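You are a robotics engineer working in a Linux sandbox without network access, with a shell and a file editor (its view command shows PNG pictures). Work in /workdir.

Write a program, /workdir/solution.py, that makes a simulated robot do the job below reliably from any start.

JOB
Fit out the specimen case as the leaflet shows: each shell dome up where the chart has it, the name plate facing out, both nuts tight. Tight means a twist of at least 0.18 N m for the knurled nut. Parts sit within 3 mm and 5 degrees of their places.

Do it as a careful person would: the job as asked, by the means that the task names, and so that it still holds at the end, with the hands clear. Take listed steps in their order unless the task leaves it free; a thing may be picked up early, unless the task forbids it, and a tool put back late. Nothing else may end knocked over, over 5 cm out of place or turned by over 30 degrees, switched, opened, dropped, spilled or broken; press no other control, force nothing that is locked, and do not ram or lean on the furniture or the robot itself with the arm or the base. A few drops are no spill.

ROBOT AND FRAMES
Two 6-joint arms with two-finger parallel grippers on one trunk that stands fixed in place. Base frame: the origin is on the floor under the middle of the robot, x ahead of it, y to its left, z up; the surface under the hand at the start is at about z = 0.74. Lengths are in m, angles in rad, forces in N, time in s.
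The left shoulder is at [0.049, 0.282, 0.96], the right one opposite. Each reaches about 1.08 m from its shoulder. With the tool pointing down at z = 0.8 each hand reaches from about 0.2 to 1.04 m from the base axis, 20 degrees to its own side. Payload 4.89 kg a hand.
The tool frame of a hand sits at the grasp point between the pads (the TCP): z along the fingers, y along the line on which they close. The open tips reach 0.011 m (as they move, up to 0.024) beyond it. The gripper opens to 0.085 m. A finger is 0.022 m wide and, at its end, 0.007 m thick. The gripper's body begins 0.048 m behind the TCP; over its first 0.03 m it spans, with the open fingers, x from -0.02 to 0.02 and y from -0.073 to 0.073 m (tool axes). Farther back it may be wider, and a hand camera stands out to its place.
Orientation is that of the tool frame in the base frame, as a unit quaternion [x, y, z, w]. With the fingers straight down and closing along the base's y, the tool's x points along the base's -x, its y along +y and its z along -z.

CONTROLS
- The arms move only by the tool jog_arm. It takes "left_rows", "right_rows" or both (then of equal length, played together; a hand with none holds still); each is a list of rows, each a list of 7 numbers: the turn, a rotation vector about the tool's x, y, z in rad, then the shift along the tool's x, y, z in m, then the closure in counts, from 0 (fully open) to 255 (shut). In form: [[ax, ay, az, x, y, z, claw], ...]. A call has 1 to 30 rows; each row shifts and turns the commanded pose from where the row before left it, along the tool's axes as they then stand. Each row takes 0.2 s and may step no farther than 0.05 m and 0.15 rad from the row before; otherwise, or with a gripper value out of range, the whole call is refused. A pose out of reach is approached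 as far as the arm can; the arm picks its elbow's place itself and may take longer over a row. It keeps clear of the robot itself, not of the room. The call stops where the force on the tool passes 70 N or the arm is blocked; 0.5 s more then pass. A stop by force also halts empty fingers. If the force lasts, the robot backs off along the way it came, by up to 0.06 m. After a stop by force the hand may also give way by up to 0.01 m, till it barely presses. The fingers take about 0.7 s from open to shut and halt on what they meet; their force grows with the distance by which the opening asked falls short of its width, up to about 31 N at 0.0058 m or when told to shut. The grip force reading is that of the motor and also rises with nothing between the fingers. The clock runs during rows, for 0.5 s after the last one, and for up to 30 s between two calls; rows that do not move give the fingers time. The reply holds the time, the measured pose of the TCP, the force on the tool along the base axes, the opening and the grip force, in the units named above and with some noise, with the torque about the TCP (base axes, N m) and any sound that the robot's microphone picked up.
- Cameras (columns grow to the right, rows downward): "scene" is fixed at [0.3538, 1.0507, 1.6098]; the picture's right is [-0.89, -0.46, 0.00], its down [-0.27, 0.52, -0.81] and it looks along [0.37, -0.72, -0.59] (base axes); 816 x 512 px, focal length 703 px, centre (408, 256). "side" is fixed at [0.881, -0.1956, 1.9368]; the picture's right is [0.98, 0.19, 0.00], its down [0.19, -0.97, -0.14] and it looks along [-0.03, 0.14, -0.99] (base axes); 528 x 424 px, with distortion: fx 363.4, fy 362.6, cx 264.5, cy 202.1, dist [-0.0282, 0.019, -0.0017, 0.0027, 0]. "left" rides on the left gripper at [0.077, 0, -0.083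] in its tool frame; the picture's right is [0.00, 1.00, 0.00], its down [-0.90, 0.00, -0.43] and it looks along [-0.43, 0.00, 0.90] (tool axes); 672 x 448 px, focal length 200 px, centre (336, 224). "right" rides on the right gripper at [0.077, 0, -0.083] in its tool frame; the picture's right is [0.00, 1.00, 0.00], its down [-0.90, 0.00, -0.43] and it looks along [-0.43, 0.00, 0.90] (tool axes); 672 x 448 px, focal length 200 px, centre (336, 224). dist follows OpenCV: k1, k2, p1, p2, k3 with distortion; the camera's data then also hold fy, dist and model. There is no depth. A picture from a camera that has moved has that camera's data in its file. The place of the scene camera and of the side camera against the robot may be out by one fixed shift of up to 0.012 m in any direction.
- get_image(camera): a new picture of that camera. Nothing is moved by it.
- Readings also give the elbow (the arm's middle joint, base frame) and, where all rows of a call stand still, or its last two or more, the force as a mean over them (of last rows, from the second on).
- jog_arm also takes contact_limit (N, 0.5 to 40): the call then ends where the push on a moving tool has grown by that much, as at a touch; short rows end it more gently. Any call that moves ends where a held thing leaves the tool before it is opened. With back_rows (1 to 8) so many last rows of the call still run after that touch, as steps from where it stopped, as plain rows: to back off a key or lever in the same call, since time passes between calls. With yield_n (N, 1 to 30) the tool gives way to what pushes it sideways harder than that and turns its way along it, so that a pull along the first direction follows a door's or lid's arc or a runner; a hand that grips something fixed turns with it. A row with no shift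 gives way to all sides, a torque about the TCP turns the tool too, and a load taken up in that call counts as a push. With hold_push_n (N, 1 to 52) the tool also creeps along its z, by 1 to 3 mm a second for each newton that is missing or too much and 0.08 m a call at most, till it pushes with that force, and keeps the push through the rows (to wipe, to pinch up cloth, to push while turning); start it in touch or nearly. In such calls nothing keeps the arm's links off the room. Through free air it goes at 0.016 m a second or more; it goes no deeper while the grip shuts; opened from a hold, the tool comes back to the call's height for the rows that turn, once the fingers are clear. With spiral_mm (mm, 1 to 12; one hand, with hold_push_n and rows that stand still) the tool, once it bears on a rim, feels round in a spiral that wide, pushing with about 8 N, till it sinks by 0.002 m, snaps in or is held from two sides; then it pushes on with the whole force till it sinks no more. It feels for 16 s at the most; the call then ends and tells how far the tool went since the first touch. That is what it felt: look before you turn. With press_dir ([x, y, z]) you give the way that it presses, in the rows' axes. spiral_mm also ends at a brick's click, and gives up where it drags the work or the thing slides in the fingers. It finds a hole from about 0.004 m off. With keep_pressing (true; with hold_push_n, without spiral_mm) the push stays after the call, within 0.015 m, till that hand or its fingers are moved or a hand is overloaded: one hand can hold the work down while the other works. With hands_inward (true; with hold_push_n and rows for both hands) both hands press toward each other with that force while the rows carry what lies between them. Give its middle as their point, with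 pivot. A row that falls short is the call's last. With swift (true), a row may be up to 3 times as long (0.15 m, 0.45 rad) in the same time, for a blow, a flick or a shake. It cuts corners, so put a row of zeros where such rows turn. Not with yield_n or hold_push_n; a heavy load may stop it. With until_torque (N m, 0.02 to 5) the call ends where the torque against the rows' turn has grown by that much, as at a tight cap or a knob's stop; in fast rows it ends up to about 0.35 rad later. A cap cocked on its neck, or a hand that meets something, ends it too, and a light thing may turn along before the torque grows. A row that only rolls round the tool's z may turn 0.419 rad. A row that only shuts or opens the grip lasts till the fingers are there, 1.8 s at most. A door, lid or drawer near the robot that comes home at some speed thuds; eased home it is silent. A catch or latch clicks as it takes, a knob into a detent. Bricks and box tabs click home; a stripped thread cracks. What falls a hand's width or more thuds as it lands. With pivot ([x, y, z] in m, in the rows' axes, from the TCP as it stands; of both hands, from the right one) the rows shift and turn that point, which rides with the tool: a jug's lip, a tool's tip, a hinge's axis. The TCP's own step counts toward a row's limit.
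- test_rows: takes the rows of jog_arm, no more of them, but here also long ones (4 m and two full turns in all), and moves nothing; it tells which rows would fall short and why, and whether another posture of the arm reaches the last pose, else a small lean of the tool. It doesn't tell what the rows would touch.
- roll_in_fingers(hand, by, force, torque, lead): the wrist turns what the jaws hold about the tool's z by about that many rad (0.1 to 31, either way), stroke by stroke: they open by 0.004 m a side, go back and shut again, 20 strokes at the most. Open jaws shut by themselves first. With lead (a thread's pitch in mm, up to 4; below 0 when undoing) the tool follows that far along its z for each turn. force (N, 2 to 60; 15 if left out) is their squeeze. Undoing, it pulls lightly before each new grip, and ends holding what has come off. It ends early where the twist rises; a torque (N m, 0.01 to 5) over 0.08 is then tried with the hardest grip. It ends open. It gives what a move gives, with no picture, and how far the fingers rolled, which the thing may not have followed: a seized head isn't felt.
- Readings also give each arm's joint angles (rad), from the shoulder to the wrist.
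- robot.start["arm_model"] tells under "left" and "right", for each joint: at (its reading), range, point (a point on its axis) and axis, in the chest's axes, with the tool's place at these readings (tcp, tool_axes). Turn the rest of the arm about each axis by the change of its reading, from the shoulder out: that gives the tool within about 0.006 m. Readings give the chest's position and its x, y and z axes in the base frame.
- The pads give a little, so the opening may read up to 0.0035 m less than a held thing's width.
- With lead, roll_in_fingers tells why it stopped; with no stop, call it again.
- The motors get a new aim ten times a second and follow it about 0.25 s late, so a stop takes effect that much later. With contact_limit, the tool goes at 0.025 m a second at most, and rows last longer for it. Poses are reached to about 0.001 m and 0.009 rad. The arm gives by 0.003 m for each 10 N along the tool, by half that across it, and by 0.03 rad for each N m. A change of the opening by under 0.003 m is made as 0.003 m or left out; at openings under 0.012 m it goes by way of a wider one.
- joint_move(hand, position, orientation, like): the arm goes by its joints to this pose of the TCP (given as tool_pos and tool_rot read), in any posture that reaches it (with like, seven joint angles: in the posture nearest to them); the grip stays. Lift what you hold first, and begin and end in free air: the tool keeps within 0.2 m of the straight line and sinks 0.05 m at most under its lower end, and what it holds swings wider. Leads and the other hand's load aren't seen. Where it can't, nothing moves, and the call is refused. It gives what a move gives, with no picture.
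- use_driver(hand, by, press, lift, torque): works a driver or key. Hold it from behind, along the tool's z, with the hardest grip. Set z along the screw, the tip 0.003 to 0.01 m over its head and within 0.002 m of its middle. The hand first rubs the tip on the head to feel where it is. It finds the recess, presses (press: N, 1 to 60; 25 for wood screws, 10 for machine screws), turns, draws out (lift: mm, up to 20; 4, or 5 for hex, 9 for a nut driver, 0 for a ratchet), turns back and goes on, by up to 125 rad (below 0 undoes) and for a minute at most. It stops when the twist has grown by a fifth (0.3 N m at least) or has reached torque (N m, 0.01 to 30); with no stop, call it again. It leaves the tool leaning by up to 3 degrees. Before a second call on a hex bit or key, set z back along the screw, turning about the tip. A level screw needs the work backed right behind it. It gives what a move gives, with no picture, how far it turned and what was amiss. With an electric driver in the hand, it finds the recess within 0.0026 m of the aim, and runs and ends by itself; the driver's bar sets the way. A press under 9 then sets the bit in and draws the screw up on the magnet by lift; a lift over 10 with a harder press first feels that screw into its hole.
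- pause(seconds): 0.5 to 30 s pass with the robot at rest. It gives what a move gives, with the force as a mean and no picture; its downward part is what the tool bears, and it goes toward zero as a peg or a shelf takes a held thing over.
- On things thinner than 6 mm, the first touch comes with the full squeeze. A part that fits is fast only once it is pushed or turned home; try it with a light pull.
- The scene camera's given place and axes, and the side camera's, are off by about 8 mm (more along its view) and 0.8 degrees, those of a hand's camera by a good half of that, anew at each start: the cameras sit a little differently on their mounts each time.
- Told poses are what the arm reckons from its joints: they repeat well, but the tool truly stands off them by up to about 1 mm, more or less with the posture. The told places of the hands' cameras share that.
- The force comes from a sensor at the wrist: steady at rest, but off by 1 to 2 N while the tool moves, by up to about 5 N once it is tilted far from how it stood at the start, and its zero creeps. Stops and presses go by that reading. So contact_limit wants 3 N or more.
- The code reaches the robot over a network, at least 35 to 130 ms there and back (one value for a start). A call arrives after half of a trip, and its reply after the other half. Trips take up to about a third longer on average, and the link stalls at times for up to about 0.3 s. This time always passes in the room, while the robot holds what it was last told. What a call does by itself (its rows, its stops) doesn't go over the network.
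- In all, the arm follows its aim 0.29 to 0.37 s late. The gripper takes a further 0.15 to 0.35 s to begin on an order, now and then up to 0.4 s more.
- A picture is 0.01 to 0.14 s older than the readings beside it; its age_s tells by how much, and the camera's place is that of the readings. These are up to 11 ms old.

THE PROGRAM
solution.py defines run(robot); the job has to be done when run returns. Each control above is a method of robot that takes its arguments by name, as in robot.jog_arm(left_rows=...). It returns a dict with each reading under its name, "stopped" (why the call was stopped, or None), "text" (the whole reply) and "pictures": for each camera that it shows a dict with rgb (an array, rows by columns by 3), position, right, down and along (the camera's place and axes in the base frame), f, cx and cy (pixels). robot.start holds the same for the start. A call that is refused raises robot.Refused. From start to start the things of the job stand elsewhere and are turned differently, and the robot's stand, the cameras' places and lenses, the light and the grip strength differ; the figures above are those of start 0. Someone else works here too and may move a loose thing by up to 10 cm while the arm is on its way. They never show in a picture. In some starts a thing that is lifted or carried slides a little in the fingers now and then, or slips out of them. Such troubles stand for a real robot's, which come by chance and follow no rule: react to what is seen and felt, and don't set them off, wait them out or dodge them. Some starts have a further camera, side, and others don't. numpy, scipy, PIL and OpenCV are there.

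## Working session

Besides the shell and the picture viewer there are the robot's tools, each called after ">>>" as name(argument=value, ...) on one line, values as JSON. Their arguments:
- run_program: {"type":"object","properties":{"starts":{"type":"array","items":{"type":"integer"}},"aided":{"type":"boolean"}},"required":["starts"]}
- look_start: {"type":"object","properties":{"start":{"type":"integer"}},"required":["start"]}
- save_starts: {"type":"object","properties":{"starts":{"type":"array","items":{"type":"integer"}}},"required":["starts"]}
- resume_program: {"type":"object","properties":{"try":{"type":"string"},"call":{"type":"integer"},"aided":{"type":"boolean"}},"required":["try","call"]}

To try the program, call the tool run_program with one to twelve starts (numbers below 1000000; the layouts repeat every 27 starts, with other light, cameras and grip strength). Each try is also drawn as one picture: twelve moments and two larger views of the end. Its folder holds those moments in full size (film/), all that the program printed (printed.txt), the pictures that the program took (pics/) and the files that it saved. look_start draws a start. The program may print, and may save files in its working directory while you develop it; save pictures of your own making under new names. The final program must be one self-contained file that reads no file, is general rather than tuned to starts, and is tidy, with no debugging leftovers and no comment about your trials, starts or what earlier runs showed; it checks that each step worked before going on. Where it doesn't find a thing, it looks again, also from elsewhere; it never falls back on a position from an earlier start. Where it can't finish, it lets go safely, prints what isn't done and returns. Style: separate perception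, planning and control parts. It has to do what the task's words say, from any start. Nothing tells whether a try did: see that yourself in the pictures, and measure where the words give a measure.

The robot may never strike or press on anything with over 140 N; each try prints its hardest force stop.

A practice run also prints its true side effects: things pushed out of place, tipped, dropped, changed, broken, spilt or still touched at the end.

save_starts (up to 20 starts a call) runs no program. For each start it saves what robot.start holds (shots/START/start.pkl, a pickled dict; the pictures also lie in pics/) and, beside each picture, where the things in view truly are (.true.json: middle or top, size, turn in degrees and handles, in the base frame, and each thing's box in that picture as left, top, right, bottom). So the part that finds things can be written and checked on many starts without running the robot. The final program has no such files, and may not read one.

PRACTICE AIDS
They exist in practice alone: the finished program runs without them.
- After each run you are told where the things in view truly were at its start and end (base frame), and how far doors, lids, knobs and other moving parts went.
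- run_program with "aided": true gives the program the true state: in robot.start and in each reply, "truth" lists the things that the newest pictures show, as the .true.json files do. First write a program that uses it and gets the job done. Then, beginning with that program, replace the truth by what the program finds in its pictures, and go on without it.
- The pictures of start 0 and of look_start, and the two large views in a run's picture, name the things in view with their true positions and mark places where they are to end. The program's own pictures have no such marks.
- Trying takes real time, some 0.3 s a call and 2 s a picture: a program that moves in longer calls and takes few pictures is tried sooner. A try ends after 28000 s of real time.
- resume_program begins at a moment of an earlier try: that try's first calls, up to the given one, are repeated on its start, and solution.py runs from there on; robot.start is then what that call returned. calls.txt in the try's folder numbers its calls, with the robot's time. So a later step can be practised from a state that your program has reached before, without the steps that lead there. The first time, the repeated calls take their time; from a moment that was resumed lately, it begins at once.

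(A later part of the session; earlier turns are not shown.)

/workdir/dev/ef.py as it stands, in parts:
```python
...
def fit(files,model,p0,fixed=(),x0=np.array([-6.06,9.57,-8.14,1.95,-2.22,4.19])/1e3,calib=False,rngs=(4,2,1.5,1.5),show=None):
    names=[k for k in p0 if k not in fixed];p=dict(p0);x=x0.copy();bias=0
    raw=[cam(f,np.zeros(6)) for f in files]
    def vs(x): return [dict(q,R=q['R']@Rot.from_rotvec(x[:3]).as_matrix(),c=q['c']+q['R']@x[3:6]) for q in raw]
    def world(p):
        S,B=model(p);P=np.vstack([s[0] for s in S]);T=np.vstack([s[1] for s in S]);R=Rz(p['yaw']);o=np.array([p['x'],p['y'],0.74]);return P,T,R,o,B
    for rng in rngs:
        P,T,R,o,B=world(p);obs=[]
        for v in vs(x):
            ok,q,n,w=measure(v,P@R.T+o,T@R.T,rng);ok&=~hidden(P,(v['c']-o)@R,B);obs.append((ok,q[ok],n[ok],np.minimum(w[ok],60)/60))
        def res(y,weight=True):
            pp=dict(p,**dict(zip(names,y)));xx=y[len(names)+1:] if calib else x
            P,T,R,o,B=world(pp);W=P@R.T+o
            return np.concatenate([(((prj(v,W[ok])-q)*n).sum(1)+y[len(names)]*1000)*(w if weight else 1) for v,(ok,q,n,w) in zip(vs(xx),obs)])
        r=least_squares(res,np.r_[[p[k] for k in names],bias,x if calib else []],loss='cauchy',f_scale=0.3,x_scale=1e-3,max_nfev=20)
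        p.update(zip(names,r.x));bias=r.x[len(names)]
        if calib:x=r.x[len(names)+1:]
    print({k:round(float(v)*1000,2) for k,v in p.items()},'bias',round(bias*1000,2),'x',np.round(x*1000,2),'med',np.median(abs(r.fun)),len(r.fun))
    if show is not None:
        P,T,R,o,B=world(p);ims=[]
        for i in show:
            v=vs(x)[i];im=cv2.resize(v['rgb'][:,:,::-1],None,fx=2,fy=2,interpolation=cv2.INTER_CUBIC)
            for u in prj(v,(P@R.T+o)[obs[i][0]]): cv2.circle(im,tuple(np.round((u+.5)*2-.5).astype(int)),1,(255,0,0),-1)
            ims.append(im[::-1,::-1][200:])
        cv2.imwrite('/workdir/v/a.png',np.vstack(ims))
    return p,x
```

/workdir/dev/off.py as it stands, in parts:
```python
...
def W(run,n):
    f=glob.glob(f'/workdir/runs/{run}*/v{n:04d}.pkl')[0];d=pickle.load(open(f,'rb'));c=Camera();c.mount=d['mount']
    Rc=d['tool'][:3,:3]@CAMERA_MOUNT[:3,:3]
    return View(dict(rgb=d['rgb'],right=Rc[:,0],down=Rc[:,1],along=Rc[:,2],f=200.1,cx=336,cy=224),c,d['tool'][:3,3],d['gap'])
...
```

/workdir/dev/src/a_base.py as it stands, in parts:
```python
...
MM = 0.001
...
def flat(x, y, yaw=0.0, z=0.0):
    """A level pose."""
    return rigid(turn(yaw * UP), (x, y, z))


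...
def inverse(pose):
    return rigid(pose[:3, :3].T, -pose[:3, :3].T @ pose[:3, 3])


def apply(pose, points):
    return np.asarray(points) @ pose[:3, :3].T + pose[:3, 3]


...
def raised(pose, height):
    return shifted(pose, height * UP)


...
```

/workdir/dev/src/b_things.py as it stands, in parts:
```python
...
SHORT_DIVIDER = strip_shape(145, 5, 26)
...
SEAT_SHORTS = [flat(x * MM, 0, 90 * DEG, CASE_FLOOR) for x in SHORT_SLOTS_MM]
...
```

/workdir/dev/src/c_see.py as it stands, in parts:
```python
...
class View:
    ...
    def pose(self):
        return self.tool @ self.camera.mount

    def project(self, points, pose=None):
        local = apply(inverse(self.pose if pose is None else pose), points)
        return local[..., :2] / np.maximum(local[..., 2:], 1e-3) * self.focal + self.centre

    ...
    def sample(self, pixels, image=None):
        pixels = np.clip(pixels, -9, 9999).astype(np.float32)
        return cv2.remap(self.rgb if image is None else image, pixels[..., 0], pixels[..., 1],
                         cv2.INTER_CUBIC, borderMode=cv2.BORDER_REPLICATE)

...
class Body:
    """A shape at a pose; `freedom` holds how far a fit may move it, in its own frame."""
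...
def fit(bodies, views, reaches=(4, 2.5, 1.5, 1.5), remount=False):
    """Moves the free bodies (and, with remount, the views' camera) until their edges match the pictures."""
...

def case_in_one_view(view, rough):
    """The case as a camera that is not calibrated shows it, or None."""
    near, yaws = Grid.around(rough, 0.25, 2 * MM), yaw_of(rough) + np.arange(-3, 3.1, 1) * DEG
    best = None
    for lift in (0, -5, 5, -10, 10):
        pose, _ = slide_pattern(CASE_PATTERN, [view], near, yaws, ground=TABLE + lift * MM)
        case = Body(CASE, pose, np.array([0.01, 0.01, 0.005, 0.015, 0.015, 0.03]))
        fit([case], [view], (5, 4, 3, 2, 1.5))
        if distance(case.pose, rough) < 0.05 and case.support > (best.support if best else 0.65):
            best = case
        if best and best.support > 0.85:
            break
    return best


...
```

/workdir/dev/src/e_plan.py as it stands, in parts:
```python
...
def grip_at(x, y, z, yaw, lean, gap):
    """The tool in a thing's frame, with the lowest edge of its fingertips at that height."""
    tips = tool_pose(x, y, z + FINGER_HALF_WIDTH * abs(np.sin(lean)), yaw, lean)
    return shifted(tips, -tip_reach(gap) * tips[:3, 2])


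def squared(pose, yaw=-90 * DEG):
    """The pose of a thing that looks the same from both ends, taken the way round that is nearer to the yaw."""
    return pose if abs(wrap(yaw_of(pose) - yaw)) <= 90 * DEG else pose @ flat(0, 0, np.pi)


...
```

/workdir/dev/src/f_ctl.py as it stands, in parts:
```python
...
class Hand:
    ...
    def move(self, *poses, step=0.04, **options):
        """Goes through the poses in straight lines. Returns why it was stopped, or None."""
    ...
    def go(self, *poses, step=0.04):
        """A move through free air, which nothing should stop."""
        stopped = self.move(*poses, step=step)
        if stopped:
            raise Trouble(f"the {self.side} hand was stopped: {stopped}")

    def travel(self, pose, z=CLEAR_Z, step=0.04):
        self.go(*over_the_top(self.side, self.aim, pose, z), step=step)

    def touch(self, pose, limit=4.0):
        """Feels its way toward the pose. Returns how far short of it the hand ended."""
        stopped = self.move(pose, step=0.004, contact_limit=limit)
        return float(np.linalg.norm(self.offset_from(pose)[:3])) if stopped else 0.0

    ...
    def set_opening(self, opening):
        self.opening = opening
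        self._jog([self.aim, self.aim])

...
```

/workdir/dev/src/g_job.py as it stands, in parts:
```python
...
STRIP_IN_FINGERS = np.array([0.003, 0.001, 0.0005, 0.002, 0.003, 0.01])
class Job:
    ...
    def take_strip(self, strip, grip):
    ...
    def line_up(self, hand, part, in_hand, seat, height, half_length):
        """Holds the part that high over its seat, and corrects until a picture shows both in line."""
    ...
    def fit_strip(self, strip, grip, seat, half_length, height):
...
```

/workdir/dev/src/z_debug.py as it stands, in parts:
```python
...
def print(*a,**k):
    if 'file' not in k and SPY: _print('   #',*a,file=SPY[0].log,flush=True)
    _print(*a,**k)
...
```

```bash
cd /workdir/dev; cat src/g_job.py src/z_debug.py build.py off.py x2.py lg.sh
```

```text
# ======================================================================================
# The job
# ======================================================================================

NEAR_TABLE = np.array([0.02, 0.02, 0.001, 0.003, 0.003, 0.1])
STRIP_IN_FINGERS = np.array([0.003, 0.001, 0.0005, 0.002, 0.003, 0.01])


class Job:
    def __init__(self, robot):
        self.robot = robot
        self.left, self.right = Hand(robot, "left"), Hand(robot, "right")
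        self.case = self.case_start = self.lid = self.rack = None
        self.in_rack, self.seated = [], []

    # ---- Shared steps

    def park(self, hand):
        pose = tool_pose(0.56, 0.5 * SIDES[hand.side], 0.98)
        if distance(hand.aim, pose) > 0.01:
            hand.opening = OPEN
            hand.travel(pose)

    def take_turn(self, hand):
        """Gets the other hand out of the way."""
        self.park(self.left if hand is self.right else self.right)
        return hand

    def look_from(self, hand, pose):
        hand.opening = OPEN
        hand.travel(pulled_in(hand.side, pose))
        return hand.look()

    def search(self, pattern, shape, name, blank=()):
        """Looks for the case or the lid, from one place after another."""
        for x, y in ((0.82, -0.08), (0.74, -0.2), (0.8, 0.06), (0.8, -0.35)):
            view = self.look_from(self.right, tool_pose(x, y, 0.98))
            pose, score = find_pattern(pattern, [view], -90 * DEG, blank)
            if score > 0.5:
                return Body(shape, pose, ON_TABLE), view
        raise Trouble(f"the {name} wasn't found")

    def refit(self, body, pattern, view, others=()):
        """Finds the case or the lid again, near where it was or farther off."""
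        start, body.freedom = body.pose, NEAR_TABLE
        for radius in (0, 0.33):
            if radius:
                yaws = yaw_of(start) + np.arange(-20, 20.1, 1.5) * DEG
                body.pose, _ = slide_pattern(pattern, [view], Grid.around(start, radius, 2 * MM), yaws,
                                             ground=start[2, 3])
            fit([body, *others], [view], (6, 4, 2.5, 1.5, 1.5))
            if body.support > 0.6 and body.seen > 40:
                body.pose = at_height(levelled(body.pose), start[2, 3])
                return
        body.pose = start
        raise Trouble("a large part is not where it was")

    # ---- Getting to know the table

    def survey(self):
        self.take_turn(self.right)
        rough, first = self.search(CASE_PATTERN, CASE, "case")
        x, y = rough.pose[:2, 3]
        stations = ((-0.11, -0.32, 0.97, 0), (-0.12, -0.05, 0.89, 0), (-0.13, -0.06, 0.92, -80), (-0.13, 0.02, 0.92, 80))
        views = [first] + [self.look_from(self.right, tool_pose(x + dx, y + dy, z, yaw * DEG))
                           for dx, dy, z, yaw in stations]
        self.case = calibrate(views, rough.pose)
        if self.case.support < 0.7:
            raise Trouble("the right camera could not be calibrated")
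        if not holder_shows(views, self.case.pose):
            self.case.pose = self.case.pose @ flat(0, 0, np.pi)
        self.case_start = self.case.pose

        self.lid = Body(LID, find_pattern(LID_PATTERN, views[:1], -90 * DEG, [self.case])[0], ON_TABLE)
        self.refit(self.lid, LID_PATTERN, views[0])
        self.rack, score = find_pattern(RACK_PATTERN, views[:3], 0, [self.case])
        if score < 0.5:
            raise Trouble("the rack wasn't found")
        self.in_rack = ([Body(LONG_DIVIDER, self.rack @ RACK_LONG, ON_TABLE / 5)]
                        + [Body(SHORT_DIVIDER, self.rack @ pose, ON_TABLE / 5) for pose in RACK_SHORTS]
                        + [Body(PLATE, self.rack @ RACK_PLATE, ON_TABLE / 5)])
        fit(self.in_rack, views[:2], (2.5, 2, 1.5))

        self.take_turn(self.left)
        stations = ((-0.11, 0.34, 0.97, 0), (-0.12, 0.12, 0.9, 0), (-0.14, 0.12, 0.92, -80), (-0.14, 0.14, 0.92, 70))
        views = [self.look_from(self.left, tool_pose(x + dx, y + dy, z, yaw * DEG)) for dx, dy, z, yaw in stations]
        if calibrate(views, self.case.pose).support < 0.7:
            raise Trouble("the left camera could not be calibrated")

    # ---- The lid and the case change places, so that the hands can work upright on the case

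    def grip_lid(self, target):
        hand = self.right
        self.refit(self.lid, LID_PATTERN, self.look_from(hand, look_pose("right", self.lid.pose, 0.19)))
        grip = first_in_reach("right", knob_grips(), [self.lid.pose, target], 0.05)
        if grip is None:
            raise Trouble("the lid is out of reach")
        hand.opening = 0.04
        hand.travel(raised(self.lid.pose @ grip, 0.025))
        hand.settle(raised(self.lid.pose @ grip, 0.025), 0.5 * MM)
        hand.touch(self.lid.pose @ grip)
        hand.set_opening(0)
        if not 0.018 < hand.gap < 0.025:
            raise Trouble("the knob of the lid was missed")
        return inverse(self.lid.pose) @ hand.pose

    def drag_case(self, target):
        hand = self.left
        start, target = squared(self.case.pose), squared(target)
        grip = first_in_reach("left", wall_grips(), [start, target], 0.03)
        if grip is None:
            raise Trouble("the case is out of reach")
        hand.opening = 0.03
        hand.travel(raised(start @ grip, 0.03))
        if hand.touch(start @ grip) > 3 * MM:
            raise Trouble("the fingers met the wall of the case")
        hand.set_opening(0)
        if not 0.007 < hand.gap < 0.015:
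            raise Trouble("the wall of the case was missed")
        hand.move(target @ grip, step=0.01, contact_limit=12)
        self.case.pose = at_height(levelled(hand.pose @ inverse(grip) @ inverse(start) @ self.case.pose), TABLE)
        hand.set_opening(0.03)
        hand.go(raised(hand.aim, 0.04))
        self.refit(self.case, CASE_PATTERN,
                   self.look_from(hand, look_pose("left", shifted(self.case.pose, (0, 0.1, 0)), 0.2)))

    def bring_case_near(self):
        hand = self.take_turn(self.right)
        grip = self.grip_lid(self.case.pose)
        work = self.lid.pose
        hand.go(raised(work @ grip, 0.06), shifted(work @ grip, (0.02, -0.22, 0.06)), step=0.02)
        self.drag_case(work)
        self.park(self.left)
        parking = lid_parking(self.case_start, self.case.pose)
        print("work", ps(work), "case", ps(self.case.pose), "parking", ps(parking))
        hand.go(pulled_in("right", raised(parking @ grip, 0.06)), raised(parking @ grip, 0.008), step=0.02)
        hand.touch(raised(parking @ grip, -0.004), 3)
        hand.set_opening(0.04)
        hand.go(raised(hand.aim, 0.03))
        self.lid.pose = parking

    def recalibrate(self, hand):
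        """Finds the case at its new place, and sharpens the calibration with pictures from close by."""
        self.take_turn(hand)
        side = SIDES[hand.side]
        stations = ((0.08 * side, 0.2, 0), (0.04 * side, 0.16, -85 * side), (-0.06 * side, 0.17, 0), (0, 0.16, 85 * side))
        views = [self.look_from(hand, look_pose(hand.side, shifted(self.case.pose, (0, dy, 0)), height, yaw * DEG))
                 for dy, height, yaw in stations]
        self.refit(self.case, CASE_PATTERN, views[0])
        self.case.freedom = ON_TABLE
        fit([self.case], views, (4, 2.5, 1.5, 1.5), remount=True)
        print(ms(hand.camera), self.case.support)
        if self.case.support < 0.7:
            raise Trouble(f"the {hand.side} camera could not be calibrated")

    def recal(self):
        self.recalibrate(self.left)
        self.recalibrate(self.right)

    # ---- Dividers and name plate

    def take_strip(self, strip, grip):
        hand = self.right
        grip_pose = strip.pose @ grip
        view = self.look_from(hand, look_pose("right", strip.pose @ flat(-0.03, 0), 0.175, tool_yaw(grip_pose)))
        fit(self.in_rack, [view], (3, 2, 1.5, 1.5))
        if strip.support < 0.55:
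            raise Trouble("a part is not in its place in the rack")
        grip_pose = strip.pose @ grip
        hand.opening = 0.018
        hand.travel(raised(grip_pose, 0.022))
        hand.settle(raised(grip_pose, 0.022), 0.4 * MM)
        if hand.touch(grip_pose) > 2 * MM:
            raise Trouble("the fingers met a part from above")
        hand.set_opening(0)
        if not 0.001 < hand.gap < 0.008:
            raise Trouble("a part was missed")
        self.in_rack.remove(strip)
        taken = inverse(hand.pose) @ strip.pose
        hand.go(raised(hand.aim, 0.015), step=0.008)
        return taken

    def line_up(self, hand, part, in_hand, seat, height, half_length):
        """Holds the part that high over its seat, and corrects until a picture shows both in line."""
        for _ in range(5):
            view = hand.look()
            part.pose, case = view.tool @ in_hand, Body(CASE, self.case.pose, NEAR_TABLE)
            if part.shape is SHORT_DIVIDER:
                part.pose = part.pose @ flat(end_shift(view, part, 10 * MM), 0)
            fit([case, part, *self.seated], [view], (4, 2.5, 1.5, 1.5))
            in_hand = inverse(view.tool) @ part.pose
            self.case.pose = at_height(levelled(case.pose), TABLE)
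            off = misalignment(part.pose, case.pose @ seat, half_length)
            print("off", np.round(off / MM, 2), "case", ps(case.pose), round(case.support, 2), "part", ps(inverse(case.pose @ seat) @ part.pose), round(part.support, 2), part.seen, "grip", ps(inverse(in_hand)))
            if off.max() < 0.3 * MM:
                break
            error = levelled(inverse(case.pose @ seat) @ part.pose)
            goal = case.pose @ seat @ flat(0, 0, 0, height) @ inverse(error) @ inverse(case.pose @ seat)
            hand.settle(goal @ view.tool, 0.17 * MM, max(0.17 * MM / half_length, 0.0012))
        return in_hand

    def fit_strip(self, strip, grip, seat, half_length, height):
        hand = self.right
        in_hand = self.take_strip(strip, grip)
        hand.travel(raised(self.case.pose @ seat @ inverse(in_hand), height), step=0.03)
        strip.freedom = STRIP_IN_FINGERS
        in_hand = self.line_up(hand, strip, in_hand, seat, height, half_length)
        short = hand.touch(raised(hand.aim, -height - 4 * MM), 6)
        print("short", short, hand.force)
        if short > 7 * MM:
            raise Trouble("blocked")
        hand.set_opening(0.016)
        hand.go(raised(hand.aim, 0.04))
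        self.seated.append(Body(strip.shape, self.case.pose @ seat))

    def fit_long(self):
        seat = inverse(self.case.pose) @ squared(self.case.pose @ SEAT_LONG, 90 * DEG)
        self.fit_strip(self.in_rack[0], grip_at(0, 0, 9 * MM, 0, 0, 5 * MM), seat, 0.164, 0.035)

    def fit_shorts(self):
        for seat in SEAT_SHORTS:
            seat = inverse(self.case.pose) @ squared(self.case.pose @ seat, 0)
            self.fit_strip(self.in_rack[0], grip_at(19 * MM, 0, 9 * MM, 0, 0, 5 * MM), seat, 0.0725, 0.035)


import pickle,os,traceback
def ps(p): return '(%.1f %.1f %.1f yaw %.2f)'%(*(p[:3,3]*1000),yaw_of(p)/DEG)
def ms(c):
    d=inverse(CAMERA_MOUNT)@c.mount;return np.round(np.r_[d[:3,3],turn_vector(d[:3,:3])]*1000,1)
class Spy:
    def __init__(s,r): s.r=r;s.start=r.start;s.Refused=r.Refused;s.n=CALL0;s.log=open('log.txt','w')
    def __getattr__(s,name):
        def f(**kw):
            o=getattr(s.r,name)(**kw);s.n+=1
            side='left' if 'left_rows' in kw or kw.get('hand')=='left' else 'right'
            if name not in('get_image','test_rows'):
                print(s.n,name,side,len(kw.get(side+'_rows',[])),{k:v for k,v in kw.items() if 'rows' not in k},'t',o['time'],o[side+'_tool_pos'],o[side+'_tool_rot'],'F',o[side+'_ft_force'],'M',o[side+'_moment'],'gap',o[side+'_finger_gap'],o[side+'_finger_force'],o['stopped'],'|',' '.join(l for l in o['text'].split('\n') if not l.startswith(('left_','right_','chest','time'))),file=s.log,flush=True)
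            else: print(s.n,name,kw.get('camera'),file=s.log,flush=True)
            return o
        return f
_print=print
def print(*a,**k):
    if 'file' not in k and SPY: _print('   #',*a,file=SPY[0].log,flush=True)
    _print(*a,**k)
SPY=[]
_look=Hand.look
def _look2(self):
    v=_look(self);v.n=SPY[0].n
    pickle.dump(dict(rgb=v.rgb.astype(np.uint8),tool=v.tool,mount=v.camera.mount,gap=self.gap,side=self.side),open('v%04d.pkl'%v.n,'wb'));return v
Hand.look=_look2
def dump(o):
    if isinstance(o,Body): return ('Body',[k for k,v in globals().items() if v is o.shape][0],o.pose,o.freedom)
    if isinstance(o,Hand): return ('Hand',o.aim,o.opening,o.camera.mount)
    if isinstance(o,list): return ('list',[dump(x) for x in o])
    if isinstance(o,dict): return ('dict',{k:dump(x) for k,x in o.items()})
    return ('raw',o)
def undump(d,old=None):
    if d[0]=='Body': return Body(globals()[d[1]],d[2],d[3])
    if d[0]=='Hand': old.aim,old.opening,old.camera.mount=d[1:];return old
    if d[0]=='list': return [undump(x) for x in d[1]]
    if d[0]=='dict': return {k:undump(x) for k,x in d[1].items()}
    return d[1]
def run(robot):
    SPY.clear();SPY.append(Spy(robot));job=Job(SPY[0])
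    if STATE:
        import base64
        for k,d in pickle.loads(base64.b64decode(STATE)).items(): setattr(job,k,undump(d,getattr(job,k,None)))
    try:
        for st in STAGES:
            getattr(job,st)() if st.isidentifier() else exec(st,dict(globals(),job=job,R=job.right,L=job.left))
            if st.isidentifier():
                pickle.dump((SPY[0].n,{k:dump(v) for k,v in vars(job).items() if k!='robot'}),open('state_%s.pkl'%st,'wb'))
                print('DONE',st,'call',SPY[0].n,'case',ps(job.case.pose))
    except Exception: print(traceback.format_exc())
# python3 build.py stage1,stage2 [state.pkl]   |  python3 build.py final
import sys,glob,pickle,base64
src=''.join(open(f).read() for f in sorted(glob.glob('/workdir/dev/src/[a-y]_*.py')))
if sys.argv[1]=='final': src=src.rstrip()+'\n'
else:
    st,n=None,0
    if len(sys.argv)>2:
        n,d=pickle.load(open(sys.argv[2],'rb'));st=base64.b64encode(pickle.dumps(d)).decode();print('resume at call',n)
    stages=[open(s[1:]).read() if s[0]=='@' else s for s in sys.argv[1].split(',')]
    src+=f"STAGES={stages!r}\nSTATE={st!r}\nCALL0={n}\n"+open('/workdir/dev/src/z_debug.py').read()
open('/workdir/solution.py','w').write(src);compile(src,'s','exec')
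# offline helpers
import glob,pickle,json,sys,time,os
for _f in sorted(glob.glob('/workdir/dev/src/[a-y]_*.py')): exec(compile(open(_f).read(),_f,'exec'))
def V(f,cam):
    p=pickle.load(open(f,'rb'));return View(p,cam,p['tp'],p['gap'])
def truth(s):
    out={}
    for f in glob.glob(f'/workdir/shots/{s}/pics/*.true.json'):
        d=json.load(open(f));d=d if isinstance(d,list) else d.get('things',d)
        for t in d: out[(t['name'],tuple(t['centre']))]=t
    return list(out.values())
def draw(view,bodies,sc=2):
    im=cv2.resize(view.rgb[:,:,::-1].astype(np.uint8),None,fx=sc,fy=sc,interpolation=cv2.INTER_CUBIC)
    for b in bodies:
        P=apply(b.pose,b.shape.points);uv=view.project(P);ok=view.sees(uv)&~hidden_behind(P,view.pose[:3,3],bodies)
        for u in uv[ok]: cv2.circle(im,tuple(np.round((u+.5)*sc-.5).astype(int)),1,(255,0,0),-1)
    return np.ascontiguousarray(im[::-1,::-1])
def sheet(ims,cols,name='a'):
    ims=list(ims)
    while len(ims)%cols: ims.append(ims[0]*0)
    cv2.imwrite(f'/workdir/v/{name}.png',np.vstack([np.hstack(ims[i:i+cols]) for i in range(0,len(ims),cols)]))
def ps(p): return '(%.1f %.1f %.1f yaw %.2f)'%(*(p[:3,3]*1000),yaw_of(p)/DEG)
def ms(c):
    d=inverse(CAMERA_MOUNT)@c.mount;return np.round(np.r_[d[:3,3],turn_vector(d[:3,:3])]*1000,1)
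def W(run,n):
    f=glob.glob(f'/workdir/runs/{run}*/v{n:04d}.pkl')[0];d=pickle.load(open(f,'rb'));c=Camera();c.mount=d['mount']
    Rc=d['tool'][:3,:3]@CAMERA_MOUNT[:3,:3]
    return View(dict(rgb=d['rgb'],right=Rc[:,0],down=Rc[:,1],along=Rc[:,2],f=200.1,cx=336,cy=224),c,d['tool'][:3,3],d['gap'])
def state(run,st): return pickle.load(open(glob.glob(f'/workdir/runs/{run}*/state_{st}.pkl')[0],'rb'))[1]
c=squared(job.case.pose)
for yaw,gaps in((90,(46,43,40,37,34)),(0,(49,46,43,40))):
    for g in gaps:
        R.opening=g*MM;P=c@flat(0,-0.0355)@grip_at(0,0,0.008,yaw*DEG,0,g*MM)
        R.travel(raised(P,0.04));R.settle(raised(P,0.04),0.3*MM);s=R.touch(raised(P,-0.003),3)
        print('yaw',yaw,'gap',g,R.gap,'tips above floor',round((s-0.003)*1000,1),R.force);R.go(raised(P,0.04))
#!/bin/bash
# lg.sh run from to
f=$(ls -d /workdir/runs/$1*|head -1)/log.txt
awk -v a=$2 -v b=$3 '{ if ($1 ~ /^[0-9]+$/) n=$1; if (n>=a && n<=b) print }' $f | sed -e 's/| \(left\|right\) joints allow[^]]*\]//' -e 's/jog_arm //' -e 's/; the commanded pose now.*got//' -e 's/ None//' -e 's/ {}//' | cut -c1-${4:-230}
```

```bash
cd /workdir/dev; grep -n "#" ../runs/015_start0/log.txt | cut -c1-200; tail -30 ../runs/015_start0/log.txt | cut -c1-200; ls ../runs/015_start0
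```

```text
20:   # work (698.3 -35.7 740.0 yaw -89.98) case (699.5 -34.9 740.0 yaw -89.70) parking (879.9 -49.5 740.0 yaw -90.07)
25:   # DONE bring_case_near call 43 case (699.5 -34.9 740.0 yaw -89.70)
35:   # [-0.4 -3.3  2.1  3.2  8.3  6.3] 0.9107806691449815
45:   # [ 2.  -2.2  4.1 -5.4  8.6 -7.6] 0.9062801932367149
46:   # DONE recal call 61 case (698.0 -36.3 740.0 yaw -89.90)
56:   # off [0.02 1.48] case (698.1 -36.2 740.1 yaw -89.92) 0.9 part (-0.0 1.2 33.4 yaw 0.09) 0.95 119 grip (0.3 0.2 34.3 yaw -179.89)
60:   # off [0.08 0.31] case (698.2 -36.4 740.0 yaw -89.90) 0.9 part (0.1 0.2 35.2 yaw 0.03) 0.94 120 grip (0.3 0.2 34.3 yaw -179.90)
68:   # off [0.03 0.1 ] case (698.2 -36.3 740.1 yaw -89.91) 0.9 part (0.0 0.0 34.5 yaw 0.02) 0.95 119 grip (0.3 0.2 34.4 yaw -179.89)
70:   # short 0.0028959553961811807 [-0.1  0.1  0.9]
73:   # DONE fit_long call 83 case (698.2 -36.3 740.0 yaw -89.91)
84:   # off [2.09 0.09] case (698.2 -36.2 739.8 yaw -89.92) 0.84 part (-2.1 -0.0 36.0 yaw 0.04) 0.98 50 grip (20.1 0.2 32.6 yaw -179.90)
94:   # off [0.35 0.13] case (697.9 -36.0 739.8 yaw -89.90) 0.85 part (0.4 0.1 34.5 yaw -0.04) 1.0 50 grip (20.0 0.2 32.3 yaw -179.88)
102:   # off [0.18 0.18] case (698.0 -36.0 739.7 yaw -89.90) 0.85 part (-0.2 0.2 34.9 yaw -0.02) 0.98 50 grip (20.0 0.2 32.2 yaw -179.91)
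104:   # short 0.005161287070729273 [0.  0.3 0.4]
119:   # off [2.14 0.35] case (698.1 -36.0 740.2 yaw -89.91) 0.88 part (-2.1 0.2 34.1 yaw 0.09) 0.96 50 grip (20.1 0.2 31.8 yaw -179.88)
130:   # off [0.08 0.08] case (698.2 -36.2 740.1 yaw -89.86) 0.86 part (-0.1 -0.1 35.3 yaw -0.01) 0.96 50 grip (20.0 0.2 31.4 yaw -179.89)
132:   # short 0.004340869036880478 [0.2 0.1 1. ]
144:   # off [1.7  0.83] case (697.7 -36.1 740.1 yaw -89.84) 0.87 part (-1.7 0.5 34.5 yaw 0.25) 0.96 50 grip (19.9 0.2 32.8 yaw -179.90)
150:   # off [0.62 0.23] case (697.9 -36.1 739.9 yaw -89.80) 0.83 part (0.6 -0.0 35.2 yaw 0.18) 0.96 50 grip (18.9 0.2 32.7 yaw -179.90)
155:   # off [1.09 0.45] case (698.0 -36.0 739.9 yaw -89.84) 0.87 part (-1.1 -0.2 34.7 yaw 0.21) 0.94 50 grip (19.8 0.2 32.7 yaw -179.92)
168:   # off [0.18 0.25] case (698.0 -36.3 739.9 yaw -89.82) 0.85 part (0.2 0.0 34.7 yaw 0.18) 0.98 50 grip (19.9 0.2 32.7 yaw -179.91)
170:   # short 0.00404084117529408 [0.2 0.5 0.2]
186:   # off [0.87 0.4 ] case (697.7 -36.4 739.7 yaw -89.82) 0.86 part (-0.9 -0.3 36.2 yaw 0.11) 0.98 48 grip (18.8 0.1 31.5 yaw -179.93)
190:   # off [0.18 0.12] case (698.0 -36.3 739.6 yaw -89.77) 0.86 part (-0.2 -0.1 35.1 yaw -0.01) 1.0 48 grip (18.6 0.1 30.9 yaw -179.93)
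192:   # short 0.028828171693360195 [ 0.1  0.2 -0.6]
193:   # Traceback (most recent call last):
172 get_image right
173 jog_arm right 3 {} t 281.0 [0.9192, -0.4203, 0.8027] [0.737, 0.676, -0.001, 0.0] F [-0.1, 0.3, 0.3] M [-0.03, -0.01, 0.0] gap 0.018 0.1 None | right joints allow a turn about the tool's z of: [1.3
174 jog_arm right 1 {} t 281.8 [0.9194, -0.4205, 0.8029] [0.74, 0.672, -0.001, 0.0] F [0.0, 0.1, 0.3] M [-0.02, -0.01, -0.01] gap 0.018 0.0 None | right joints allow a turn about the tool's z of: [1.3
175 jog_arm right 3 {} t 283.0 [0.9195, -0.42, 0.8036] [0.74, 0.672, -0.001, 0.001] F [-0.4, 0.1, 0.1] M [-0.02, -0.06, 0.0] gap 0.018 0.1 None | right joints allow a turn about the tool's z of: [1.39
176 jog_arm right 3 {} t 284.3 [0.9196, -0.4203, 0.8032] [0.74, 0.672, -0.002, 0.0] F [0.5, 0.3, 0.2] M [-0.05, 0.09, -0.01] gap 0.018 0.1 None | right joints allow a turn about the tool's z of: [1.39
177 jog_arm right 3 {} t 285.5 [0.9193, -0.4204, 0.8031] [0.74, 0.672, -0.001, 0.0] F [-0.2, 0.6, -0.1] M [-0.07, -0.04, 0.0] gap 0.018 0.0 None | right joints allow a turn about the tool's z of: [1.3
178 jog_arm right 3 {} t 286.7 [0.9185, -0.4206, 0.8032] [0.74, 0.672, -0.001, 0.0] F [0.0, 0.7, 0.0] M [-0.1, 0.0, 0.01] gap 0.018 0.0 None | right joints allow a turn about the tool's z of: [1.396, 
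179 jog_arm right 6 {'contact_limit': 4.0} t 288.6 [0.9188, -0.4203, 0.7803] [0.74, 0.672, -0.001, 0.0] F [-0.1, 0.4, 0.2] M [-0.04, -0.02, 0.02] gap 0.018 0.0 None | right joints allow a turn about t
180 jog_arm right 1 {} t 290.0 [0.9188, -0.4203, 0.7803] [0.74, 0.672, -0.001, 0.0] F [0.2, 0.1, 0.2] M [0.0, 0.01, 0.02] gap 0.0047 27.9 None | right joints allow a turn about the tool's z of: [1.396
181 jog_arm right 2 {} t 291.0 [0.9188, -0.4203, 0.7948] [0.74, 0.672, -0.001, 0.0] F [0.5, 0.1, 0.1] M [-0.02, 0.07, 0.0] gap 0.0047 28.6 None | right joints allow a turn about the tool's z of: [1.39
182 jog_arm right 17 {} t 295.1 [0.716, -0.1341, 0.8151] [-0.003, 1.0, 0.002, 0.0] F [0.4, 0.5, 0.2] M [-0.08, 0.05, -0.01] gap 0.0047 28.5 None | right joints allow a turn about the tool's z of: [2.7
183 get_image right
   # off [0.87 0.4 ] case (697.7 -36.4 739.7 yaw -89.82) 0.86 part (-0.9 -0.3 36.2 yaw 0.11) 0.98 48 grip (18.8 0.1 31.5 yaw -179.93)
184 jog_arm right 1 {} t 296.0 [0.7165, -0.1342, 0.8136] [-0.002, 1.0, 0.001, 0.0] F [0.0, 0.5, 0.3] M [-0.07, 0.0, -0.01] gap 0.0047 28.2 None | right joints allow a turn about the tool's z of: [2.79
185 jog_arm right 3 {} t 297.2 [0.7169, -0.1339, 0.8133] [-0.002, 1.0, 0.001, 0.0] F [0.5, 0.1, 0.0] M [0.0, 0.06, -0.01] gap 0.0047 27.8 None | right joints allow a turn about the tool's z of: [2.793
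186 get_image right
   # off [0.18 0.12] case (698.0 -36.3 739.6 yaw -89.77) 0.86 part (-0.2 -0.1 35.1 yaw -0.01) 1.0 48 grip (18.6 0.1 30.9 yaw -179.93)
187 jog_arm right 10 {'contact_limit': 6} t 298.9 [0.7177, -0.1338, 0.8037] [-0.002, 1.0, 0.002, -0.002] F [0.1, 0.2, -0.6] M [-0.03, 0.02, 0.01] gap 0.0047 28.9 stopped in row 5 (right hand): the for
   # short 0.028828171693360195 [ 0.1  0.2 -0.6]
   # Traceback (most recent call last):
  File "solution.py", line 1203, in run
    getattr(job,st)() if st.isidentifier() else exec(st,dict(globals(),job=job,R=job.right,L=job.left))
    ~~~~~~~~~~~~~~~^^
  File "solution.py", line 1153, in fit_shorts
    self.fit_strip(self.in_rack[0], grip_at(19 * MM, 0, 9 * MM, 0, 0, 5 * MM), seat, 0.0725, 0.035)
    ~~~~~~~~~~~~~~^^^^^^^^^^^^^^^^^^^^^^^^^^^^^^^^^^^^^^^^^^^^^^^^^^^^^^^^^^^^^^^^^^^^^^^^^^^^^^^^^
  File "solution.py", line 1141, in fit_strip
    raise Trouble("blocked")
<run_path>.Trouble: blocked

calls.txt
film
film.png
log.txt
pics
printed.txt
solution.py
state_bring_case_near.pkl
state_fit_long.pkl
state_recal.pkl
v0023.pkl
v0038.pkl
v0046.pkl
v0048.pkl
v0050.pkl
v0052.pkl
v0055.pkl
v0057.pkl
v0059.pkl
v0061.pkl
v0063.pkl
v0070.pkl
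v0073.pkl
v0080.pkl
v0085.pkl
v0093.pkl
v0102.pkl
v0109.pkl
v0114.pkl
v0124.pkl
v0134.pkl
v0139.pkl
v0146.pkl
v0151.pkl
v0155.pkl
v0167.pkl
v0172.pkl
v0183.pkl
v0186.pkl
```

```bash
cd /workdir/dev; cat > t10.py <<'EOF'
exec(open('off.py').read())
ims=[]
for n in (109,134,146,151,167,183,186):
    v=W('015',n)
    # near end in tool frame: x=+0.0925,z=+0.0067..
    u=v.project(np.array([0.092,0,0.007]),v.camera.mount)
    c=np.round(u).astype(int)
    im=v.rgb[c[1]-30:c[1]+30,c[0]-20:c[0]+20,::-1].astype(np.uint8)
    im=cv2.resize(im,None,fx=6,fy=6,interpolation=cv2.INTER_CUBIC)
    cv2.putText(im,str(n),(5,20),0,.7,(255,255,255),2);ims.append(im)
full=[cv2.resize(W('015',n).rgb[:,:,::-1].astype(np.uint8),(840,560)) for n in (134,186)]
cv2.imwrite('/workdir/v/a.png',np.vstack([np.hstack(ims),np.hstack(full)]))
EOF
python3 t10.py
```

```text
(no output)
```

View /workdir/v/a.png

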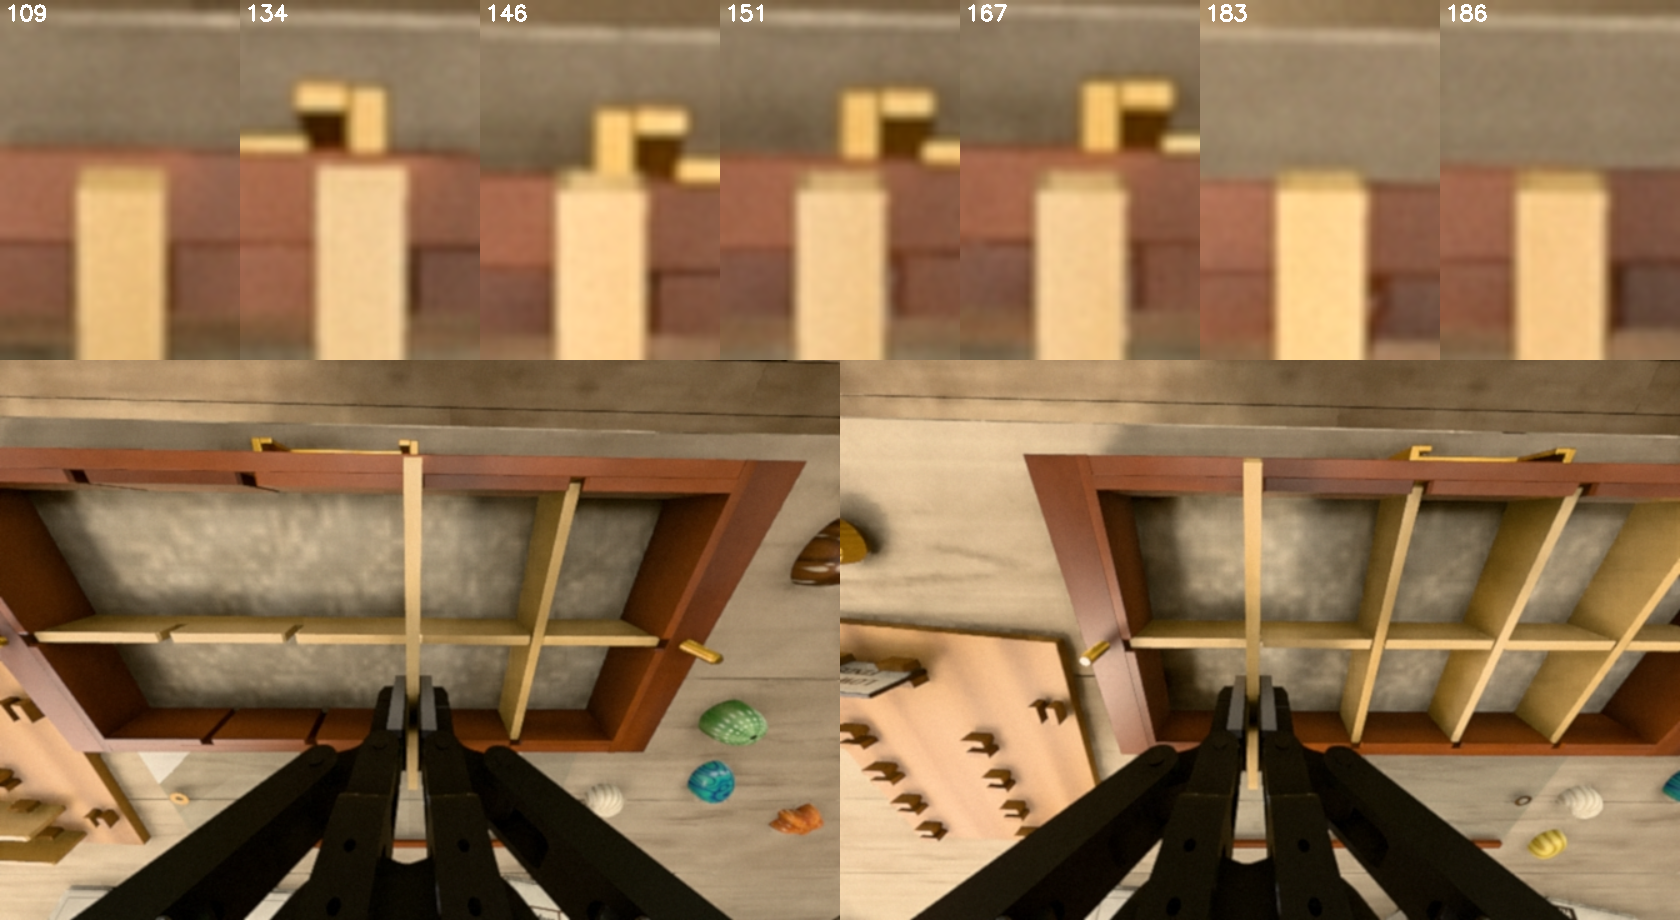

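```bash
cd /workdir/dev; cat > t10.py <<'EOF'
exec(open('off.py').read())
np.set_printoptions(linewidth=200,suppress=True)
for n in (109,134,146,186):
    v=W('015',n)
    u=v.project(np.array([0.092,0,0.007]),v.camera.mount)
    c=np.round(u).astype(int)
    p=v.rgb[c[1]-9:c[1]+7,c[0]-2:c[0]+3].mean(1)
    print(n);print(p.T.round().astype(int));print((np.log(p[:,0]/p[:,1])*100).round().astype(int))
EOF
python3 t10.py
```

```text
109
[[129 125 126 131 146 165 179 202 211 213 221 235 241 240 237 238]
 [110 104  98  91  95 109 126 154 167 170 178 191 196 195 192 193]
 [ 84  78  72  63  64  74  82  99 102 101 110 124 130 129 127 128]]
[16 18 25 36 42 41 35 27 23 22 22 21 20 21 21 21]
134
[[231 231 232 224 191 171 195 235 244 238 240 241 241 244 242 243]
 [185 185 185 173 135 114 142 189 203 199 201 204 203 205 203 204]
 [111 111 113 105  78  66  94 138 147 143 145 148 148 150 149 150]]
[22 22 23 26 35 41 32 22 18 18 18 17 17 18 17 17]
146
[[215 216 216 214 215 215 216 222 230 230 235 251 255 255 255 255]
 [173 171 171 168 170 169 170 177 186 189 194 209 214 215 213 211]
 [100  98  97  94  94  93  95 104 116 121 129 147 155 157 154 153]]
[22 23 23 24 24 24 24 23 21 20 19 18 17 17 18 19]
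186
[[145 142 142 141 144 145 149 163 194 204 212 236 248 247 246 249]
 [124 122 121 120 122 120 116 124 153 163 170 192 201 200 199 201]
 [ 98  96  95  93  96  91  80  76  93  97 103 126 136 136 136 138]]
[15 15 16 16 16 19 25 27 24 23 22 21 21 21 21 21]
```

```bash
cd /workdir/dev; cat > t10.py <<'EOF'
exec(open('off.py').read())
np.set_printoptions(linewidth=200,suppress=True)
def end_shift(view, strip, limit):
    (start, _, _), (_, _, top) = strip.shape.boxes[0]
    step = 0.1 * MM
    along = np.arange(-limit - 30 * step, limit + 80 * step, step)
    points = np.stack([np.c_[start + along, np.full((len(along), 2), (y, top))] for y in (-MM, 0, MM)])
    colours = view.sample(view.project(apply(strip.pose, points))).mean(axis=0)
    for k in range(len(along) - 80, 30, -1):
        face = colours[k + 25:k + 55].mean(axis=0)
        shade = np.clip(colours[k - 30:k + 25] @ face / (face @ face), 0.8, 1.1)
        foreign = np.linalg.norm(colours[k - 30:k + 25] - shade[:, None] * face, axis=1)
        if foreign[30] > 0.08 * np.linalg.norm(face):
            return along[k - 30 + np.flatnonzero(foreign > foreign[20:].max() / 2)[-1]],foreign[20:].max()/np.linalg.norm(face)
    return None
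for n in (93,102,109,124,134,146,151,155,167,183,186):
    v=W('015',n)
    b=Body(SHORT_DIVIDER,v.tool@inverse(grip_at(20*MM,0.2*MM,9*MM,0,0,5*MM)))
    print(n,np.round(end_shift(v,b,10*MM),5))
EOF
python3 t10.py
```

```text
93 [-0.0003   0.20934]
102 [-0.0005   0.25629]
109 [-0.0006   0.28595]
124 [-0.0005   0.09939]
134 [-0.0005   0.22886]
146 [-0.0002   0.12897]
151 [-0.0001   0.25511]
155 [-0.0001  0.1778]
167 [-0.0002   0.24797]
183 [-0.0001   0.21569]
186 [-0.      0.2047]
```

```bash
cd /workdir/dev; python3 - <<'EOF'
import re
p='src/c_see.py';s=open(p).read()
a=s.index('def end_shift');b=s.index('def case_in_one_view')
s=s[:a]+'''def end_shift(view, strip, limit):
    """How far along its length a strip lies from its pose: where its top face, lit or shaded, ends at -x."""
    (start, _, _), (_, _, top) = strip.shape.boxes[0]
    step = 0.1 * MM
    along = np.arange(-limit - 30 * step, limit + 60 * step, step)
    points = np.stack([np.c_[start + along, np.full((len(along), 2), (y, top))] for y in (-MM, 0, MM)])
    colours = view.sample(view.project(apply(strip.pose, points))).mean(axis=0)
    for k in range(len(along) - 60, 30, -1):
        face, near = colours[k + 25:k + 55].mean(axis=0), colours[k - 10:k + 25]
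        shade = np.clip(near @ face / (face @ face), 0.8, 1.1)
        foreign = np.linalg.norm(near - shade[:, None] * face, axis=1)
        if foreign[10] > 0.08 * np.linalg.norm(face):
            return along[k - 10 + np.flatnonzero(foreign > foreign.max() / 2)[-1]]
    return None


'''+s[b:]
open(p,'w').write(s)
p='src/g_job.py';s=open(p).read()
s=s.replace('''            if part.shape is SHORT_DIVIDER:
                part.pose = part.pose @ flat(end_shift(view, part, 10 * MM), 0)
            fit([case, part, *self.seated], [view], (4, 2.5, 1.5, 1.5))
''','''            fit([case, part, *self.seated], [view], (4, 2.5, 1.5, 1.5))
            if part.shape is SHORT_DIVIDER:
                part.pose = part.pose @ flat(end_shift(view, part, 10 * MM), 0)
''').replace("STRIP_IN_FINGERS = np.array([0.003, 0.001, 0.0005, 0.002, 0.003, 0.01])","STRIP_IN_FINGERS = np.array([0.003, 0.001, 0.0001, 0.001, 0.001, 0.01])")
s=s.replace('''        short = hand.touch(raised(hand.aim, -height - 4 * MM), 6)
''','''        short = hand.touch(raised(hand.aim, -height - 4 * MM), 6)
''')
open(p,'w').write(s)
EOF
cat > x3.py <<'EOF'
seat=inverse(job.case.pose) @ squared(job.case.pose @ SEAT_SHORTS[0], 0)
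strip=job.in_rack[0]
ih=job.take_strip(strip,grip_at(17*MM,0,9*MM,0,0,5*MM))
R.travel(raised(job.case.pose@seat@inverse(ih),0.033),step=0.03)
strip.freedom=STRIP_IN_FINGERS
for dx,dy in ((0,0),(.5,0),(-.5,0),(.9,0),(-.9,0),(1.3,0),(-1.3,0),(0,.6),(0,-.6),(0,1),(0,-1),(0,0)):
    ih=job.line_up(R,strip,ih,seat@flat(dx*MM,dy*MM),0.033,0.0725)
    top=R.aim;z0=R.pose[2,3]
    st=R.move(raised(R.aim,-0.009),step=0.001,contact_limit=3)
    print('TRY',dx,dy,'blocked' if st else 'in',round((z0-R.pose[2,3])*1000,1),R.force)
    R.go(top,step=0.005)
R.touch(raised(R.aim,-0.037),6);R.set_opening(0.016);R.go(raised(R.aim,0.04));job.seated.append(Body(strip.shape, job.case.pose @ seat))
for seat in SEAT_SHORTS[1:]:
    seat = inverse(job.case.pose) @ squared(job.case.pose @ seat, 0)
    job.fit_strip(job.in_rack[0], grip_at(17 * MM, 0, 9 * MM, 0, 0, 5 * MM), seat, 0.0725, 0.033)
EOF
cat >> src/g_job.py <<'EOF'
    def mark(self):
        pass

EOF
python3 build.py @x3.py,mark,@x2.py ../runs/015_start0/state_fit_long.pkl
```

```text
resume at call 83
```

>>> resume_program(try="015_start0", call=83)

```text
start 0: the program ran to its end; ended at 160 s after 2 calls; force stops 0; side effects: none; picture: runs/016_start0/film.png
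truly, at the start (base frame, m): specimen case middle [0.901, -0.05, 0.767], turned -90.0 degrees; long divider middle [0.812, -0.284, 0.761], turned -5.0 degrees; short divider middle [0.922, -0.4, 0.761], turned -95.0 degrees; short divider middle [0.88, -0.396, 0.761], turned -95.0 degrees; short divider middle [0.838, -0.392, 0.761], turned -95.0 degrees; short divider middle [0.796, -0.388, 0.761], turned -95.0 degrees; name plate middle [0.733, -0.382, 0.762], turned -95.0 degrees; fan scallop middle [0.645, 0.409, 0.746], turned -157.0 degrees; young paua middle [0.854, 0.272, 0.747], turned -160.0 degrees; rock mussel middle [0.808, 0.39, 0.747], turned 52.0 degrees; ribbed cockle middle [0.879, 0.18, 0.748], turned 41.0 degrees; sea urchin middle [0.781, 0.246, 0.75], turned 57.0 degrees; spotted cowrie middle [0.654, 0.238, 0.75], turned 173.0 degrees; turban snail middle [0.712, 0.423, 0.752], turned 104.0 degrees; violet snail middle [0.688, 0.299, 0.75], turned -143.0 degrees; cushion star middle [0.914, 0.395, 0.746], turned 99.0 degrees
truly, at the end (base frame, m): specimen case middle [0.695, -0.035, 0.767], turned -90.0 degrees; long divider middle [0.795, -0.249, 0.761], turned 8.0 degrees; short divider middle [0.922, -0.4, 0.761], turned -95.0 degrees; short divider middle [0.88, -0.396, 0.761], turned -95.0 degrees; short divider middle [0.838, -0.392, 0.761], turned -95.0 degrees; short divider middle [0.796, -0.388, 0.761], turned -95.0 degrees; name plate middle [0.733, -0.382, 0.762], turned -95.0 degrees; fan scallop middle [0.645, 0.409, 0.746], turned -157.0 degrees; young paua middle [0.854, 0.272, 0.747], turned -160.0 degrees; rock mussel middle [0.808, 0.39, 0.747], turned 52.0 degrees; ribbed cockle middle [0.879, 0.18, 0.748],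 turned 41.0 degrees; sea urchin middle [0.781, 0.246, 0.75], turned 57.0 degrees; spotted cowrie middle [0.654, 0.238, 0.75], turned 173.0 degrees; turban snail middle [0.712, 0.423, 0.752], turned 104.0 degrees; violet snail middle [0.688, 0.299, 0.75], turned -143.0 degrees; cushion star middle [0.914, 0.395, 0.746], turned 99.0 degrees
Traceback (most recent call last):
  File "solution.py", line 1204, in run
    getattr(job,st)() if st.isidentifier() else exec(st,dict(globals(),job=job,R=job.right,L=job.left))
                                                ~~~~^^^^^^^^^^^^^^^^^^^^^^^^^^^^^^^^^^^^^^^^^^^^^^^^^^^
  File "<string>", line 3, in <module>
  File "solution.py", line 1096, in take_strip
    raise Trouble("a part is not in its place in the rack")
<run_path>.Trouble: a part is not in its place in the rack
```

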